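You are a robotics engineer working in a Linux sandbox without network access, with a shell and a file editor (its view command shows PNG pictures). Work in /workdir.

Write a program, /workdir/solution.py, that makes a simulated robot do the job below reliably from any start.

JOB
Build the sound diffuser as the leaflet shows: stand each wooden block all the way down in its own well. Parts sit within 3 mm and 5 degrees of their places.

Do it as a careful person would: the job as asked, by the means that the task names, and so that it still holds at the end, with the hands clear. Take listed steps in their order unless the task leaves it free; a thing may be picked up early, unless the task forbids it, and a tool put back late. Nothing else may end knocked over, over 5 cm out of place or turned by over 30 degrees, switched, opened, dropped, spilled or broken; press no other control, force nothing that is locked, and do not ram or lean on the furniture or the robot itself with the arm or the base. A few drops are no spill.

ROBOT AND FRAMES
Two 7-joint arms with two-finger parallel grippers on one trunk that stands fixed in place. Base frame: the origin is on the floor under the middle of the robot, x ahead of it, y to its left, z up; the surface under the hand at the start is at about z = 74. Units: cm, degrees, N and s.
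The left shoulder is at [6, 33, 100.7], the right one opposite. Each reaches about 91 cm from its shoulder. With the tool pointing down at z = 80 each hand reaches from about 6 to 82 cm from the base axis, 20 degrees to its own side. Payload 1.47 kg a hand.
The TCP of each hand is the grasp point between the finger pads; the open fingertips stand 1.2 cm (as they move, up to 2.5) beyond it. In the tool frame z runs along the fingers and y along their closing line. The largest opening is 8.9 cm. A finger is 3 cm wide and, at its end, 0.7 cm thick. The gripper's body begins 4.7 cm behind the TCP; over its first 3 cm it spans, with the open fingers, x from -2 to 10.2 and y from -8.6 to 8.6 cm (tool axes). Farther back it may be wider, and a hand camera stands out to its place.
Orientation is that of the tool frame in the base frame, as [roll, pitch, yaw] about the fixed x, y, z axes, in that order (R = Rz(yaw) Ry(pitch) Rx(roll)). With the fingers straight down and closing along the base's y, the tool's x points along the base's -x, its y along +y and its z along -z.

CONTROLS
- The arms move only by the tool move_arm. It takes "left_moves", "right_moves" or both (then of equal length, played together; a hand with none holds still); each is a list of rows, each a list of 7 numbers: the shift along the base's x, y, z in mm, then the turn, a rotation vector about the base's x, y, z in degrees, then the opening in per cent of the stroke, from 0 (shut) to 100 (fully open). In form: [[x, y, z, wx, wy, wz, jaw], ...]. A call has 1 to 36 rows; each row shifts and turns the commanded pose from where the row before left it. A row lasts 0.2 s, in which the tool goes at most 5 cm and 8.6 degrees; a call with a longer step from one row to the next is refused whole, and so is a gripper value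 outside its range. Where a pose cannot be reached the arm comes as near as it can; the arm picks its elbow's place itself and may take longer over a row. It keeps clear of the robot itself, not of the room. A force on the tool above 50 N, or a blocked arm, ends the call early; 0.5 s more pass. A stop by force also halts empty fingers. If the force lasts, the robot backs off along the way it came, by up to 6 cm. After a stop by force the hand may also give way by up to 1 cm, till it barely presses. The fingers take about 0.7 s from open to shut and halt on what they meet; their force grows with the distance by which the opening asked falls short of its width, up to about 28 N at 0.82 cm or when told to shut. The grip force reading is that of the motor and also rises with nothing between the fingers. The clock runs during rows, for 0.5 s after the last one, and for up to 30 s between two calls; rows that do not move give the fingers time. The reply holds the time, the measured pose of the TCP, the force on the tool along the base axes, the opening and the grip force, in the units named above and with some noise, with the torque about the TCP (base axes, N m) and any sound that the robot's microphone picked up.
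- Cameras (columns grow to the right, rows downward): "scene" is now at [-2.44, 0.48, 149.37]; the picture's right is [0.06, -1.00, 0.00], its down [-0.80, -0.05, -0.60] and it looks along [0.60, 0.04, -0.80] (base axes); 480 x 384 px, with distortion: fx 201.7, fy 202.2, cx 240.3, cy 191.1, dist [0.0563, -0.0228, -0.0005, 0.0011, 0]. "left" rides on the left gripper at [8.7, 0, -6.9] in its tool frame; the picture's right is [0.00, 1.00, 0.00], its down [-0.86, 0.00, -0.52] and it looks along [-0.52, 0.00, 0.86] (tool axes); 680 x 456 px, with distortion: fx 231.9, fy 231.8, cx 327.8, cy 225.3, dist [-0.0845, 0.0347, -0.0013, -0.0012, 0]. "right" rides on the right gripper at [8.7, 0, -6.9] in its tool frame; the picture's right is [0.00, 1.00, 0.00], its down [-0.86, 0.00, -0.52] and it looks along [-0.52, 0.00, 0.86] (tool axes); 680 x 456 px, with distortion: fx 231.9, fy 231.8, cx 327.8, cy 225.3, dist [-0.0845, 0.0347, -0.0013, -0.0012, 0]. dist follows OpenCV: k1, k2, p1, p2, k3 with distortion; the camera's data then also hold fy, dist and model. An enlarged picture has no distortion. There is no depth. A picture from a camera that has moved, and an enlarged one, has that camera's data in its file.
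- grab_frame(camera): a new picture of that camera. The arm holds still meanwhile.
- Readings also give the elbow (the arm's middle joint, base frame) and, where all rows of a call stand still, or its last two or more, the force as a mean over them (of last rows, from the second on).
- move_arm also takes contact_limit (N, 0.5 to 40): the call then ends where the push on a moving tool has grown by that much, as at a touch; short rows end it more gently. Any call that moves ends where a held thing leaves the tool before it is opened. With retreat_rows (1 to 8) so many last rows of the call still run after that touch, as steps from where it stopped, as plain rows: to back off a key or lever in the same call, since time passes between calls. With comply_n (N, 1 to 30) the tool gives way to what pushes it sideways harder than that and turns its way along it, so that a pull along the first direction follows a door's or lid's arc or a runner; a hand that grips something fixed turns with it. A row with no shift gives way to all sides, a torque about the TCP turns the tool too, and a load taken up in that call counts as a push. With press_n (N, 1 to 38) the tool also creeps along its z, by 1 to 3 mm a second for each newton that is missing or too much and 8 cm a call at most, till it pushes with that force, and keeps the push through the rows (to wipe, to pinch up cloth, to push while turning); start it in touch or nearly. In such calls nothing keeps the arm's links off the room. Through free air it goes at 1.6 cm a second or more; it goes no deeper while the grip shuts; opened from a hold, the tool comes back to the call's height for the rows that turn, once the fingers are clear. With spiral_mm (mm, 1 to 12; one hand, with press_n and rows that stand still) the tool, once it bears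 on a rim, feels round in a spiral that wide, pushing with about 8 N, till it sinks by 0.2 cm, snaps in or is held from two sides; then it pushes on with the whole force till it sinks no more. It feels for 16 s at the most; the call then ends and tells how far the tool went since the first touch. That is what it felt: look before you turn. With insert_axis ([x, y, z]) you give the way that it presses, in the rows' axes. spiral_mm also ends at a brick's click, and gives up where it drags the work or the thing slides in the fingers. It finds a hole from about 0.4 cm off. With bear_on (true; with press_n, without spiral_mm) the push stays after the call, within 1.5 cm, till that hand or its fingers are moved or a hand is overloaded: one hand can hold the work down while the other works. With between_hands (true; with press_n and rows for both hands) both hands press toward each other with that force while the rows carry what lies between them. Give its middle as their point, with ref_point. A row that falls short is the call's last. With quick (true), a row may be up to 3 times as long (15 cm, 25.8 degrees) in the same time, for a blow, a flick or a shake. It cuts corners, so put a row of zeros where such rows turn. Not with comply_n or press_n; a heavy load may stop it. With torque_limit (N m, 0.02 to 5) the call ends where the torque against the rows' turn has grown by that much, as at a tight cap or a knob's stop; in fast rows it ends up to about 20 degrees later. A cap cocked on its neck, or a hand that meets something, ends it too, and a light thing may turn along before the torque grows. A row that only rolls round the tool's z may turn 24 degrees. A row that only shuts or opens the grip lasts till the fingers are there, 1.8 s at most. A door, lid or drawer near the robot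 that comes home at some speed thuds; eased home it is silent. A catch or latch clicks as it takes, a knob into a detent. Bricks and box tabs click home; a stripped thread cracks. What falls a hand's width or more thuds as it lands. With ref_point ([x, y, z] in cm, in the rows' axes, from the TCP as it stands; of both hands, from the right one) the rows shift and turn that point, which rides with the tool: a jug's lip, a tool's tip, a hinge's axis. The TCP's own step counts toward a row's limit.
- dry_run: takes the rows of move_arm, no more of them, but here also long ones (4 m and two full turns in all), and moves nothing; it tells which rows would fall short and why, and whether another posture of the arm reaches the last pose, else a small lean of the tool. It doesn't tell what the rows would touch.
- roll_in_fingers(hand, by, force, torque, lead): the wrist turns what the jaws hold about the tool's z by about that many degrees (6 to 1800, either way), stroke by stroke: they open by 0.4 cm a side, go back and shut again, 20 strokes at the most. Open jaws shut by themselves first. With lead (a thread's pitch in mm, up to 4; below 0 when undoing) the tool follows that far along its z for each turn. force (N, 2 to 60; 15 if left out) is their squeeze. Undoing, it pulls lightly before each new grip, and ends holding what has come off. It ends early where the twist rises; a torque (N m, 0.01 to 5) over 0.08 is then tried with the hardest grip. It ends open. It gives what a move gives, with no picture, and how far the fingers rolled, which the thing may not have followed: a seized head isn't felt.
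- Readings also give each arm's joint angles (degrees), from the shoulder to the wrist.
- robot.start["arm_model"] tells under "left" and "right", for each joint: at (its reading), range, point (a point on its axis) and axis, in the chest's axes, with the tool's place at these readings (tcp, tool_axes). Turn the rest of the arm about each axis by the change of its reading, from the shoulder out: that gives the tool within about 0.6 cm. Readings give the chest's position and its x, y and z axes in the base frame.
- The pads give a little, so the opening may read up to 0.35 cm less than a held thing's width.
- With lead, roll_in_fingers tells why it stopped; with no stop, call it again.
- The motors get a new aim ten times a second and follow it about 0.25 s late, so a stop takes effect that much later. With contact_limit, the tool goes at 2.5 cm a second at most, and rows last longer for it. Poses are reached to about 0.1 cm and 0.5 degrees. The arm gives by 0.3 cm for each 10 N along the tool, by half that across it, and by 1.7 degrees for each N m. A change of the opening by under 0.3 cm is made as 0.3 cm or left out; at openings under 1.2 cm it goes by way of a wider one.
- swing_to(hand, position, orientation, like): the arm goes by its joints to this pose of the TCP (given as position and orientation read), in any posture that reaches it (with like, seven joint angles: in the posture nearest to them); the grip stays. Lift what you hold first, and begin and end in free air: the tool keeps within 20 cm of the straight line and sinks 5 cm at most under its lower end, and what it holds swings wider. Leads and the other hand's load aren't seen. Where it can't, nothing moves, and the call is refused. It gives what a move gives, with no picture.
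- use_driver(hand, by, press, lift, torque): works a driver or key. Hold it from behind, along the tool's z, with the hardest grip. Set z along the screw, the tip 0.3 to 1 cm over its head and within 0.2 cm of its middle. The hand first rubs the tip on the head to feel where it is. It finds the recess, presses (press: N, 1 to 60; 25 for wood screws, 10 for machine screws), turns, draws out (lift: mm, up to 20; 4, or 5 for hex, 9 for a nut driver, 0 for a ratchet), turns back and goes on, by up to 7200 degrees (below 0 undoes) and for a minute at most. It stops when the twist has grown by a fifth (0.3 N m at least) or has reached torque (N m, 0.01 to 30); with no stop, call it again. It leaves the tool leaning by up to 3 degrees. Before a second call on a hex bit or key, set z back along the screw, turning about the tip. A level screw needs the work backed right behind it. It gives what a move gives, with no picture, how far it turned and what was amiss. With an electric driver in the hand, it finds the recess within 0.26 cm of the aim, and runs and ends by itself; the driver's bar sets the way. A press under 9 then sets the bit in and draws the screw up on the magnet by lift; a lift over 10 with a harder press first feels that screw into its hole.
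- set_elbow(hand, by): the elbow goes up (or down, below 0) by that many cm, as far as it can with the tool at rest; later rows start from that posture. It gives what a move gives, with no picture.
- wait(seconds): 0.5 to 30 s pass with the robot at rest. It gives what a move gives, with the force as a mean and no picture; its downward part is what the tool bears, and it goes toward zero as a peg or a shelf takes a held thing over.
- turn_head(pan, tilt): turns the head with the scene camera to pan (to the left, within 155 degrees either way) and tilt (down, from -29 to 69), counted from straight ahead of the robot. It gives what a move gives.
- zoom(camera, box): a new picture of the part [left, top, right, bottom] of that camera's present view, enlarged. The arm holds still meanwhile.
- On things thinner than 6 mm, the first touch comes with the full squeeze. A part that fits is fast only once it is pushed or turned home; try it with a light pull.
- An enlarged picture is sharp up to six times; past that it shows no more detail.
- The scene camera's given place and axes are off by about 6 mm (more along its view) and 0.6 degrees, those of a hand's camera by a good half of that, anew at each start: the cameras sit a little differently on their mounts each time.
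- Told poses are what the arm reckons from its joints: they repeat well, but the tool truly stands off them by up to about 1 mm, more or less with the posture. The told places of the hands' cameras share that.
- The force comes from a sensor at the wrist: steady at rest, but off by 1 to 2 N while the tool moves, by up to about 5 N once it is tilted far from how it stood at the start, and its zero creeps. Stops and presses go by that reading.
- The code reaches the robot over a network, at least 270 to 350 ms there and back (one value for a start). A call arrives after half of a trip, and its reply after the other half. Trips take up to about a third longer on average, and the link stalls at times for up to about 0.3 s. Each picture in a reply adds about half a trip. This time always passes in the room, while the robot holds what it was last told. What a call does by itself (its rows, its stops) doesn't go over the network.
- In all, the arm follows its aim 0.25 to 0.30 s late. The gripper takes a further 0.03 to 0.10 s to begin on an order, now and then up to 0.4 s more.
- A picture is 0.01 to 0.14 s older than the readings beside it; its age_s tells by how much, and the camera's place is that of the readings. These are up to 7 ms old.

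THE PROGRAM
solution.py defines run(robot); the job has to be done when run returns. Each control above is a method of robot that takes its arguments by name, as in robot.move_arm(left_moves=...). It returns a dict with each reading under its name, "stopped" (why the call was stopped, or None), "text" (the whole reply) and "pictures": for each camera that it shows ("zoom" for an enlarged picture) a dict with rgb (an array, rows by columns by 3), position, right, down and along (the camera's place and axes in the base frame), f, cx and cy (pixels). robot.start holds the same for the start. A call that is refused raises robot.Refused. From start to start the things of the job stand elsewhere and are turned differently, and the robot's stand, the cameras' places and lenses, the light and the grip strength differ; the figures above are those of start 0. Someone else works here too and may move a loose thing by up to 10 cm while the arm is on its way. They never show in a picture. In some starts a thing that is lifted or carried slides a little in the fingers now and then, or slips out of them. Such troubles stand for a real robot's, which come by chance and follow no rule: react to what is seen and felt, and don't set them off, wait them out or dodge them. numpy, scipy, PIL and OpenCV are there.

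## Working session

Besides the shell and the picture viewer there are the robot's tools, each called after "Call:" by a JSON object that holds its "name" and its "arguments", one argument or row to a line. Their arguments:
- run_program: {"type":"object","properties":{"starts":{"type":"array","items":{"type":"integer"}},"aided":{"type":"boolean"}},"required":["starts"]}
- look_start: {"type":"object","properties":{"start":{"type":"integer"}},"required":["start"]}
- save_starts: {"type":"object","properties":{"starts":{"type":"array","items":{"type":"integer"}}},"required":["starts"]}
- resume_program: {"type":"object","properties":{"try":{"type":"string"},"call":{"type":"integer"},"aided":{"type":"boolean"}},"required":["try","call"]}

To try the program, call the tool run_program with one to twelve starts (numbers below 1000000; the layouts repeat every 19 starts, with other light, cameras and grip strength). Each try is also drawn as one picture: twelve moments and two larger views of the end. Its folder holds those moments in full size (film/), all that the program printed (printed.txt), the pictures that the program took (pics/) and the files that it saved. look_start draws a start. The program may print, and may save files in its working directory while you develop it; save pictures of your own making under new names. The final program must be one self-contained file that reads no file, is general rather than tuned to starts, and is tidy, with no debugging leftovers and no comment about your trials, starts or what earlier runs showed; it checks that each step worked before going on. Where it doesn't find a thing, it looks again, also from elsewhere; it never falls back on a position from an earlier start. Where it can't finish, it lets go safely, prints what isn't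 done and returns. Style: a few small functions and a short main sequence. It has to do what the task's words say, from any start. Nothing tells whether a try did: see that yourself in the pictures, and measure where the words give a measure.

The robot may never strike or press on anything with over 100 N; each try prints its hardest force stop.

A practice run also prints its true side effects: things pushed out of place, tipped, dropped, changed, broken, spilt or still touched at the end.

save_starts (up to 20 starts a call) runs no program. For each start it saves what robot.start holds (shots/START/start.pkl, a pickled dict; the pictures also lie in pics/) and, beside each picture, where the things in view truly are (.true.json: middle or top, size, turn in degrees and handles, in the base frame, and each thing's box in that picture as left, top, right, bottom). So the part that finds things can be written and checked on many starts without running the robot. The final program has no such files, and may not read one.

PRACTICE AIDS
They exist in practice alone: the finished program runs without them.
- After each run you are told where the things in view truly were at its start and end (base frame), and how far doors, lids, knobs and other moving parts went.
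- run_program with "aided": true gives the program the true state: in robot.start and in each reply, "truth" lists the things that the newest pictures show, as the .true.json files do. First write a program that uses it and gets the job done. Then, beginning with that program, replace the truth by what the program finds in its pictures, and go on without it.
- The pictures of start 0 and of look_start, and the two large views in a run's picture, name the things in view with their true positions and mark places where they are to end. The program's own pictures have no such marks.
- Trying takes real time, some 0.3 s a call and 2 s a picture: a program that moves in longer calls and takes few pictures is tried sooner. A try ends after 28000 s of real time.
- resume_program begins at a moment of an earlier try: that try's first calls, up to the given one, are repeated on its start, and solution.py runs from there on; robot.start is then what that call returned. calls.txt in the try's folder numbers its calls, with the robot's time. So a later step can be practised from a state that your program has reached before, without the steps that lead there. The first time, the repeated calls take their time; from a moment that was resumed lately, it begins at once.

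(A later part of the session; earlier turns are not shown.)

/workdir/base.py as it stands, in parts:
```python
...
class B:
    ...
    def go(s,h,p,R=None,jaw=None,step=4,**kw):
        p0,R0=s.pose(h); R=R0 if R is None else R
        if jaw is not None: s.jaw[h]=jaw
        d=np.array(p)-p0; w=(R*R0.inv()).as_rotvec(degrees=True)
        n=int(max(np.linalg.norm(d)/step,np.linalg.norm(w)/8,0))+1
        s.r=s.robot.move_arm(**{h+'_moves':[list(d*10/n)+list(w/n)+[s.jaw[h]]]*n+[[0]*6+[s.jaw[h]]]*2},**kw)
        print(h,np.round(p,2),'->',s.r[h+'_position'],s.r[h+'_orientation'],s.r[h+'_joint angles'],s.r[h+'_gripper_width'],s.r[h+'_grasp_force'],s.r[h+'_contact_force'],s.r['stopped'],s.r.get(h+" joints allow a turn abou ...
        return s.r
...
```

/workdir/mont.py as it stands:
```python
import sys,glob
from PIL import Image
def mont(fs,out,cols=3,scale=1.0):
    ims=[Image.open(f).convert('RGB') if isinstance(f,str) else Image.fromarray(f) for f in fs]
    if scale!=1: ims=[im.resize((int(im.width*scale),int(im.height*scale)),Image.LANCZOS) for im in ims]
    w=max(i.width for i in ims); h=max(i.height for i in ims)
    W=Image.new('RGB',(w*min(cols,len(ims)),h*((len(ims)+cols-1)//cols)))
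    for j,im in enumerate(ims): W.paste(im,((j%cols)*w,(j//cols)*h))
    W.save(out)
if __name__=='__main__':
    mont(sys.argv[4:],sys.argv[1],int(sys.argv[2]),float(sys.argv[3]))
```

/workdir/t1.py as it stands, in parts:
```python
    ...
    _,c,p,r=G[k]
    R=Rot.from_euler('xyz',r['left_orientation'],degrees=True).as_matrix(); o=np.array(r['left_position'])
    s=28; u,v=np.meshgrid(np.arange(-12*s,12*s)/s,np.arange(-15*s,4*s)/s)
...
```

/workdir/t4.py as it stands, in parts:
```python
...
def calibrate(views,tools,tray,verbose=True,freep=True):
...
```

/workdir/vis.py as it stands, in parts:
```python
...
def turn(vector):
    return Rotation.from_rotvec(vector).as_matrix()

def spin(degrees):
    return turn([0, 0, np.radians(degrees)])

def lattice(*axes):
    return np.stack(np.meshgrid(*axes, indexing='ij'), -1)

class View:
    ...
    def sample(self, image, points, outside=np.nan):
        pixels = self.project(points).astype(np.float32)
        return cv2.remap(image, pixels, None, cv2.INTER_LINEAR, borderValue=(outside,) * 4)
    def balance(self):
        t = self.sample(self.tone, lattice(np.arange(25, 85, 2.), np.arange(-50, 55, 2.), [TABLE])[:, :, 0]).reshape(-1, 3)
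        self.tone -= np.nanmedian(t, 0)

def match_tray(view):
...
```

View /workdir/pics/z.png

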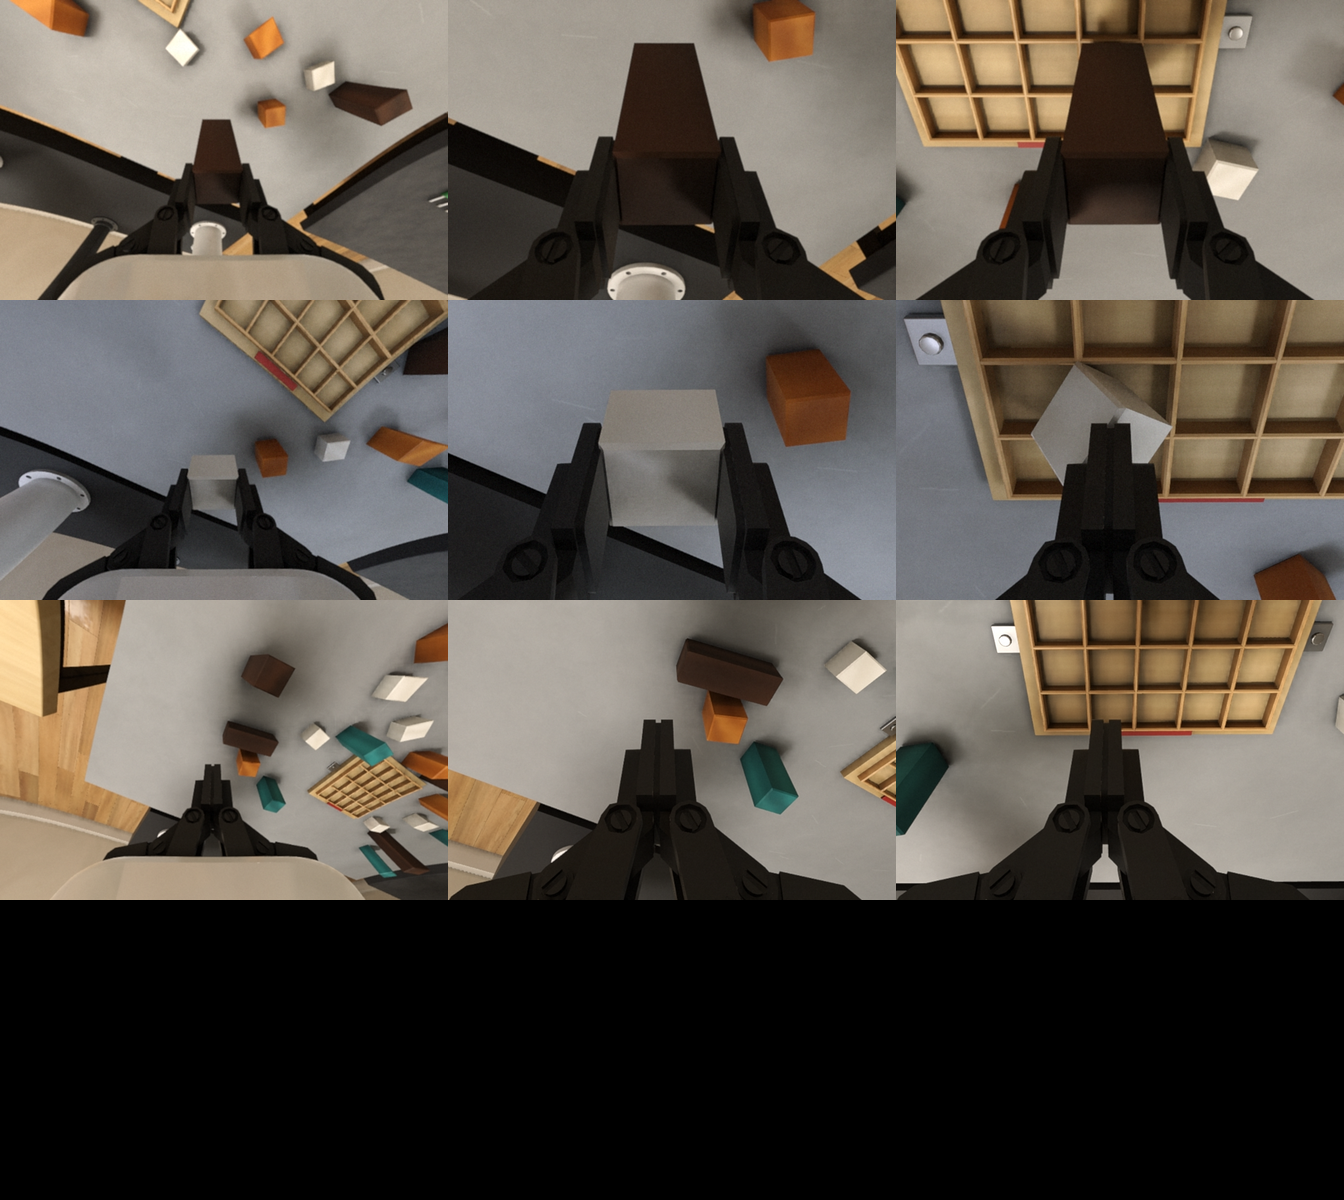

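```bash
cd /workdir
python3 - <<'EOF'
from base import *
from mont import mont
ims=[]
L,T=pickle.load(open(f'runs/008_start28/log.pkl','rb'))
x=[l for l in L if l[0]=='held brown'][0][2]['rgb'][40:190,320:545]; ims.append(cv2.resize((255*(x/255.)**.6).astype(np.uint8),None,fx=3,fy=3,interpolation=cv2.INTER_CUBIC))
L,T=pickle.load(open(f'runs/008_start27/log.pkl','rb'))
x=[l for l in L if l[0]=='over white'][0][2]['rgb'][80:305,150:487]; ims.append(cv2.resize(x,None,fx=2,fy=2,interpolation=cv2.INTER_CUBIC))
x=[l for l in L if l[0]=='held white'][0][2]['rgb'][120:345,150:487]; ims.append(cv2.resize(x,None,fx=2,fy=2,interpolation=cv2.INTER_CUBIC))
ims.append([l for l in L if l[0]=='leaf'][0][2]['rgb'])
mont(ims,'pics/z.png',2)
EOF
grep -h -E 'stopped' runs/008_start2*/out.txt | grep -v 'changed by as much' | cut -c1-60 ; sed -n '/54.1/,$p' runs/008_start28/out.txt | head -5 | cut -c1-250
```

```text
right [61.75  6.75 97.47] -> [61.82, 6.72, 97.48] [-179.8, 0
left [56.5  15.5  89.97] -> [56.66, 15.57, 90.01] [179.9, -0
left [56.5  15.5  81.47] -> [56.52, 15.54, 82.42] [179.9, 0.
left [54.1  46.4  97.47] -> [54.08, 46.34, 96.0] [-179.8, 0.
left [ 54.1  46.4 100. ] -> [54.18, 46.3, 100.02] [179.9, 0.3, 32.9] [-23.2, 4.9, 8.0, 105.7, -0.6, 69.8, 17.9] 5.27 0.0 [0.1, 0.2, 0.1] None [190.0, -150.0]
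left [54.1  46.4  93.47] -> [54.09, 46.4, 93.45] [-179.8, 0.0, 32.9] [-22.8, 7.4, 7.6, 113.5, -1.4, 59.1, 18.4] 5.27 0.1 [0.2, 0.2, 0.2] None [190.0, -160.0]
left [54.1  46.4  85.47] -> [54.05, 46.43, 85.54] [-179.8, 0.0, 32.9] [-22.2, 13.7, 7.0, 119.4, -2.5, 47.0, 19.2] 5.27 0.1 [0.2, -0.1, 0.5] None [200.0, -160.0]
left [54.1  46.4  85.47] -> [54.07, 46.44, 85.44] [-179.8, 0.0, 33.0] [-22.2, 13.8, 7.0, 119.4, -2.5, 46.9, 19.2] 3.59 28.4 [-0.2, 0.0, 0.2] None [200.0, -160.0]
left [54.1  46.4  97.47] -> [54.08, 46.34, 96.0] [-179.8, 0.0, 32.9] [-22.0, 6.0, 6.8, 111.1, -1.0, 63.0, 18.2] 0.0 22.1 [-0.2, -0.1, 0.1] stopped in row 4 (left hand): the held thing left the tool; the commanded pose is now the measured one [190.0, 
```

View /workdir/pics/z.png

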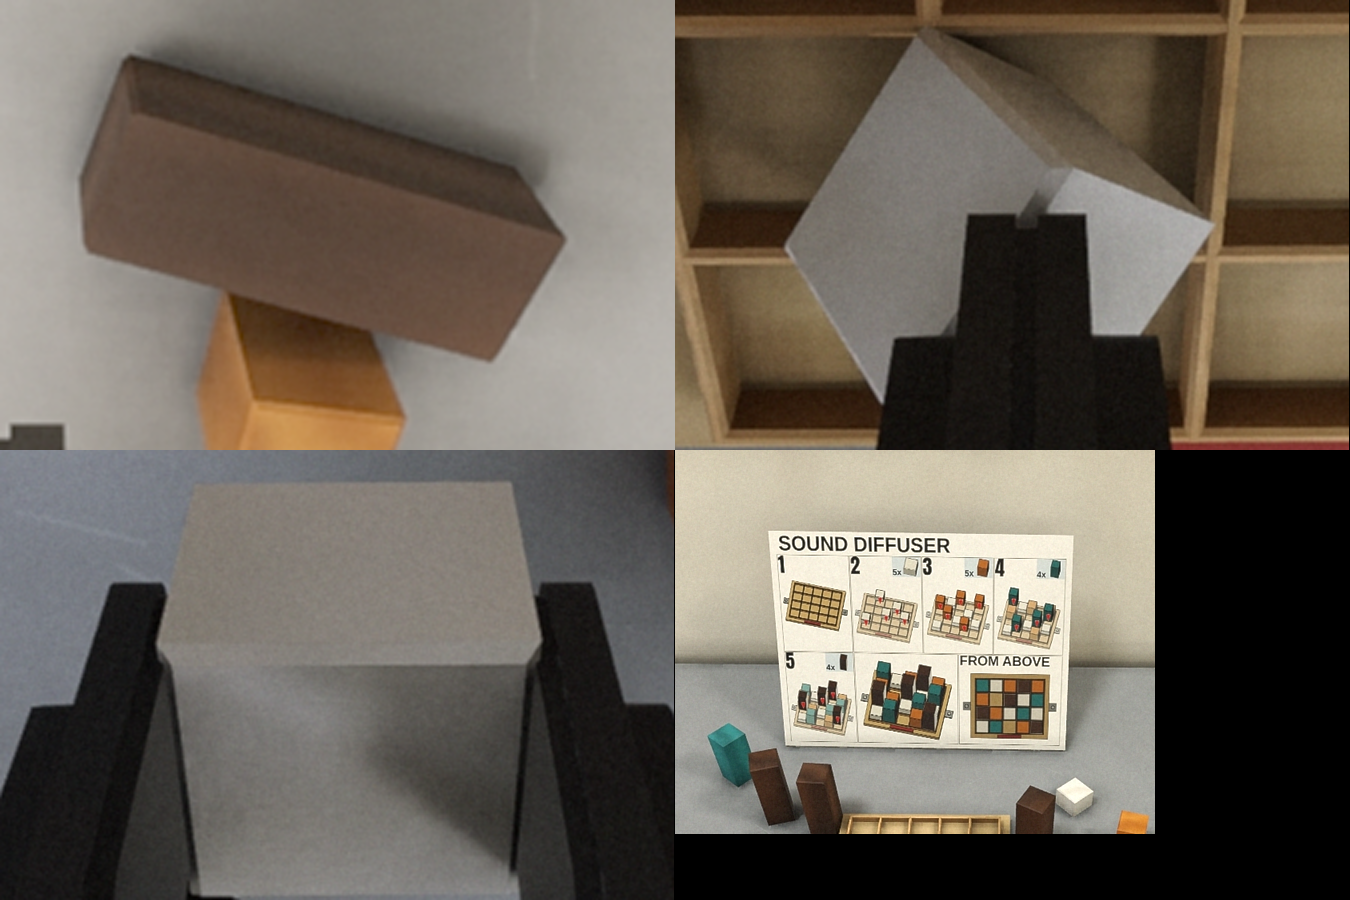

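```bash
cd /workdir
cat > t5.py <<'EOF'
from vis import *
import t4,pickle
import io,contextlib
def load(s):
    L,T=pickle.load(open(f'runs/008_start{s}/log.pkl','rb'))
    v=View([l for l in L if l[0]=='scenez'][0][2]); v.balance(); tr=match_tray(v)
    mounts={}; grey={}
    def tool(l): return Rotation.from_euler('xyz',l[3][l[1]+'_orientation'],degrees=True).as_matrix()
    for h in ('left','right'):
        gs=[]
        for l in L:
            if l[0]=='survey' and l[1]==h:
                v=View(l[2]); t=v.tone[0,0].copy(); v.balance(); gs.append(t-v.tone[0,0])
        grey[h]=np.median(gs,0)
        TT=[l for l in L if l[0]=='tray' and l[1]==h]; views=[View(l[2]) for l in TT]
        for v in views: v.tone-=grey[h]
        x,e,_,_=t4.calibrate(views,[tool(l) for l in TT],match_tray(views[0]),verbose=False,freep=False); mounts[h]=x
        print(s,h,np.round(tr,1),x[:3].round(2),np.degrees(x[3:6]).round(2),x[6:10].round(2),e.std().round(3),np.std(gs,0).round(3))
    return L,T,mounts,grey
if __name__=='__main__':
    np.set_printoptions(suppress=True,linewidth=200)
    D={s:load(s)[2:] for s in range(20,30)}
    pickle.dump(D,open('dev/cal.pkl','wb'))
EOF
python3 t5.py
```

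```text
20 left [ 0.8 57.2 10.   0. ] [-0.36  0.21 -0.08] [-0.51  0.38 -0.06] [57.98 11.13 76.09 -0.23] 0.016 [0.002 0.004 0.018]
20 right [ 0.8 57.2 10.   0. ] [-0.24  0.17 -0.29] [0.39 0.34 0.97] [57.98 11.17 76.07 -0.88] 0.018 [0.001 0.001 0.045]
21 left [ 0.8 65.2 -1.   0. ] [ 0.39 -0.08 -0.26] [ 0.09  0.47 -0.39] [62.98  0.88 76.11  0.01] 0.024 [0.002 0.003 0.024]
21 right [ 0.8 65.2 -1.   0. ] [-0.09 -0.33  0.47] [ 0.1   0.37 -0.78] [62.89  0.82 76.12  0.65] 0.02 [0.001 0.001 0.041]
22 left [ 0.9 58.2  0.2  0. ] [-0.2   0.03 -0.22] [-0.25 -0.12  0.08] [58.01  0.82 76.07 -0.07] 0.019 [0.002 0.004 0.053]
22 right [ 0.9 58.2  0.2  0. ] [-0.17  0.49 -0.08] [-0.1  -0.24  0.37] [57.92  0.73 76.1  -0.38] 0.022 [0.001 0.001 0.055]
23 left [ 0.9 57.  10.8  0. ] [-0.06  0.01 -0.14] [-0.14  0.36  0.37] [57.83 10.99 76.12 -0.45] 0.021 [0.002 0.003 0.054]
23 right [ 0.9 57.  10.8  0. ] [ 0.16 -0.16 -0.29] [-0.07  0.18 -0.02] [57.82 10.96 76.07  0.04] 0.021 [0.001 0.002 0.033]
24 left [ 0.7 56.8 -9.8  0. ] [0.11 0.15 0.15] [-0.55  0.13 -0.1 ] [57.86 -9.06 76.11  0.13] 0.019 [0.002 0.005 0.041]
24 right [ 0.7 56.8 -9.8  0. ] [-0.09 -0.06  0.47] [-0.07 -0.11  0.19] [57.85 -9.1  76.11 -0.33] 0.023 [0.001 0.001 0.008]
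25 left [ 0.8 63.8 10.8  0. ] [-0.37 -0.16  0.01] [ 0.28 -0.06 -0.24] [63.07 11.02 76.1   0.47] 0.021 [0.001 0.004 0.045]
25 right [ 0.8 63.8 10.8  0. ] [-0.11 -0.14 -0.33] [-0.12  0.06  0.2 ] [63.12 11.05 76.11 -0.35] 0.019 [0.002 0.002 0.057]
26 left [ 0.9 57.2 -4.8  0. ] [-0.36 -0.17  0.09] [0.14 0.04 0.45] [58.12 -4.   76.09 -0.25] 0.019 [0.001 0.003 0.047]
26 right [ 0.9 57.2 -4.8  0. ] [-0.23 -0.03 -0.21] [0.09 0.02 0.41] [58.1  -3.89 76.09 -0.18] 0.024 [0.001 0.002 0.058]
27 left [ 0.7 58.5 11.5  0. ] [ 0.18  0.21 -0.11] [ 0.   -0.   -0.12] [57.9  10.72 76.11  0.1 ] 0.019 [0.001 0.003 0.052]
27 right [ 0.7 58.5 11.5  0. ] [-0.22 -0.11  0.05] [0.03 0.08 0.22] [58.   10.78 76.11 -0.31] 0.017 [0.001 0.001 0.022]
28 left [ 0.8 59.8  1.2  0. ] [ 0.08  0.17 -0.46] [ 0.01 -0.27 -0.5 ] [58.    1.18 76.11  0.85] 0.02 [0.001 0.004 0.068]
28 right [ 0.8 59.8  1.2  0. ] [-0.41  0.12 -0.17] [ 0.02 -0.1   0.  ] [57.95  1.14 76.09  0.13] 0.023 [0.001 0.001 0.035]
29 left [ 0.8 58.   0.8  0. ] [-0.11  0.37  0.48] [ 0.02  0.42 -0.37] [57.97  0.88 76.11  0.27] 0.021 [0.001 0.003 0.064]
29 right [ 0.8 58.   0.8  0. ] [ 0.31  0.06 -0.09] [-0.17 -0.14 -0.1 ] [57.81  0.72 76.08 -0.01] 0.019 [0.    0.001 0.049]
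```

```bash
cd /workdir; cat > t6.py <<'EOF'
from vis import *
import pickle
D=pickle.load(open('dev/cal.pkl','rb'))
im=np.full((900,1400,3),255,np.uint8); COL={'white':(120,120,255),'orange':(255,120,0),'teal':(0,160,160),'brown':(90,40,20),'tray':(0,200,0),'table':(150,150,150),'finger':(255,0,255)}
def dot(t,c):
    if np.isnan(t).any(): return
    cv2.circle(im,(int(350+t[0]*330),int(700-t[1]*400)),1,COL[c],-1)
    cv2.circle(im,(int(1050+t[0]*330),int(200-t[2]*230)),1,COL[c],-1)
rng=np.random.default_rng(0); S=[]
for s in range(20,30):
    L,T=pickle.load(open(f'runs/008_start{s}/log.pkl','rb')); mounts,grey=D[s]
    B=[t for t in T if t['centre'][2]<80][:18]
    for tag,h,p,r in L:
        if h=='scene' or not(tag in('survey','cal0') or tag[:3] in('pre','hel','ove')): continue
        v=View(p); R=Rotation.from_euler('xyz',r[h+'_orientation'],degrees=True).as_matrix(); x=mounts[h]; tcp=np.array(r[h+'_position'])
        v.position=v.position+R@x[:3]; v.axes=R@turn(x[3:6])@R.T@v.axes; v.tone-=grey[h]
        def hid(P,skip=None):
            out=np.zeros(len(P),bool)
            boxes=[(np.array(t['centre']),spin(t['yaw']),np.array(t['size'])/2+.3) for t in B if t is not skip]+[(tcp+R@[0,0,-8],R,np.array([2.5,9,11]))]
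            if tag[:3] in('hel','ove'): boxes.append((tcp+R@[0,0,6],R,np.array([2.5,2.5,7])))
            for c,A,hf in boxes:
                o=(v.position-c)@A; d=(P-v.position)@A; t1=(-hf-o)/d; t2=(hf-o)/d
                lo=np.minimum(t1,t2).max(1); hi=np.maximum(t1,t2).min(1); out|=(lo<hi)&(lo<1)&(hi>0)
            return out
        def add(P,c,skip=None,chk=True):
            t=v.sample(v.tone,P[None])[0]
            if chk: t=t[~hid(P,skip)]
            for q in t: S.append((q,c))
        if tag[:3] in('hel','ove'):
            if r[h+'_gripper_width']>3:
                H={'white':3,'orange':5.5,'teal':8,'brown':10.5}[tag.split()[1]]
                add(tcp+np.c_[np.full(6,1.8),rng.uniform(-1,1,6),rng.uniform(2,H,6)]@R.T,tag.split()[1],chk=False)
                add(tcp+np.c_[rng.uniform(-1,1,6),rng.uniform(-1,1,6),np.full(6,1.)]@R.T,tag.split()[1],chk=False)
                add(tcp+np.c_[np.full(4,1.5),rng.uniform(2,2.4,4),rng.uniform(-1,2,4)]@R.T,'finger',chk=False)
        if tag in('survey','cal0'):
          for t in B:
            A=spin(t['yaw']); hf=np.array(t['size'])/2
            for k in range(3):
                for sg in(-1,1):
                    q=rng.uniform(-.6,.6,(1,3))*hf; q[:,k]=sg*hf[k]; P=t['centre']+q@A.T; d=v.position-P[0]
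                    if sg*A[:,k]@d/np.linalg.norm(d)>.35 and rng.random()<.5: add(P,t['name'].split()[0],t)
        add(np.c_[rng.uniform(-8,8,12)+x[6],rng.uniform(-10,10,12)+x[7],np.full(12,75.5)],'tray')
        P=np.c_[rng.uniform(28,80,8),rng.uniform(-45,45,8),np.full(8,74)]; P=P[(abs(P[:,0]-x[6])>13)|(abs(P[:,1]-x[7])>15)]
        if len(P): add(P,'table')
for i in rng.permutation(len(S)): dot(*S[i])
for a in np.arange(-1,1.01,.2):
    for x0 in(350,1050): cv2.line(im,(int(x0+a*330),0),(int(x0+a*330),899),(220,220,220)); cv2.putText(im,f'{a:.1f}',(int(x0+a*330),890),0,.4,(0,0,0))
for b in np.arange(-.4,1.7,.2): cv2.line(im,(0,int(700-b*400)),(690,int(700-b*400)),(220,220,220)); cv2.putText(im,f'{b:.1f}',(0,int(700-b*400)),0,.4,(0,0,0))
for b in np.arange(-3,1,.5): cv2.line(im,(710,int(200-b*230)),(1399,int(200-b*230)),(220,220,220)); cv2.putText(im,f'{b:.1f}',(710,int(200-b*230)),0,.4,(0,0,0))
cv2.imwrite('pics/z.png',im[...,::-1])
EOF
python3 t6.py
```

```text
(no output)
```

View /workdir/pics/z.png

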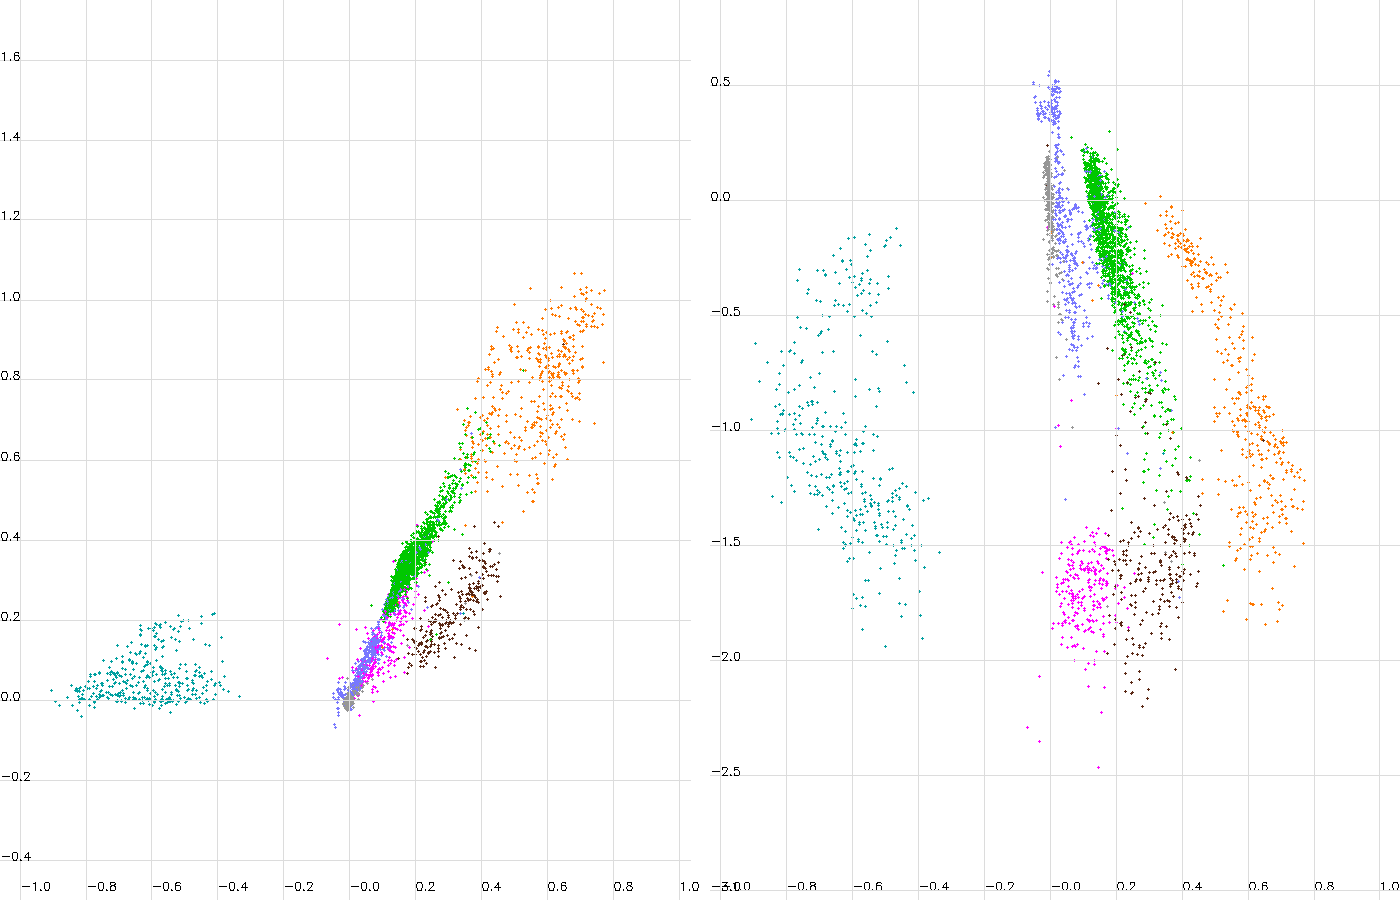

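```bash
cd /workdir
cat > t7.py <<'EOF'
from vis import *
import pickle
from mont import mont
D=pickle.load(open('dev/cal.pkl','rb')); ims=[]
def getv(s,tag,k=0):
    L,T=pickle.load(open(f'runs/008_start{s}/log.pkl','rb')); mounts,grey=D[s]
    tag,h,p,r=[l for l in L if l[0]==tag][k]; v=View(p)
    if h!='scene':
        R=Rotation.from_euler('xyz',r[h+'_orientation'],degrees=True).as_matrix(); x=mounts[h]
        v.position=v.position+R@x[:3]; v.axes=R@turn(x[3:6])@R.T@v.axes
    return v,mounts['left'][6:9]
def grid(im,n,step,o0,o1):
    for i in range(0,im.shape[1],n*step): cv2.line(im,(i,0),(i,999),(0,0,255)); cv2.putText(im,f'{o1-i//n}',(i,10),0,.35,(255,0,0))
    for i in range(0,im.shape[0],n*step): cv2.line(im,(0,i),(999,i),(0,0,255)); cv2.putText(im,f'{o0-i//n}',(0,i),0,.35,(255,0,0))
    return im
lean=np.radians(20)
for s,tag,k in((28,'leaf',0),(28,'survey',3),(21,'leaf',0),(24,'leaf',0)):
    v,t=getv(s,tag,k); n=11
    g=lattice(-np.arange(-20*n,20*n)/n,-np.arange(-30*n,30*n)/n)
    X=np.array([t[0]+31.2,t[1],87.3])+g[...,:1]*[np.sin(lean),0,np.cos(lean)]+g[...,1:]*[0,1,0]
    ims.append(grid(v.sample(v.rgb,X,0),n,5,20,30))
for s in(21,24):
    v,t=getv(s,'scene'); n=3
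    g=lattice(-np.arange(-70*n,60*n)/n+t[0],-np.arange(-100*n,100*n)/n+t[1],[74.])[:,:,0]
    ims.append(grid(v.sample(v.rgb,g,0),n,20,70,100))
mont(ims,'pics/z.png',2)
EOF
python3 t7.py
```

```text
(no output)
```

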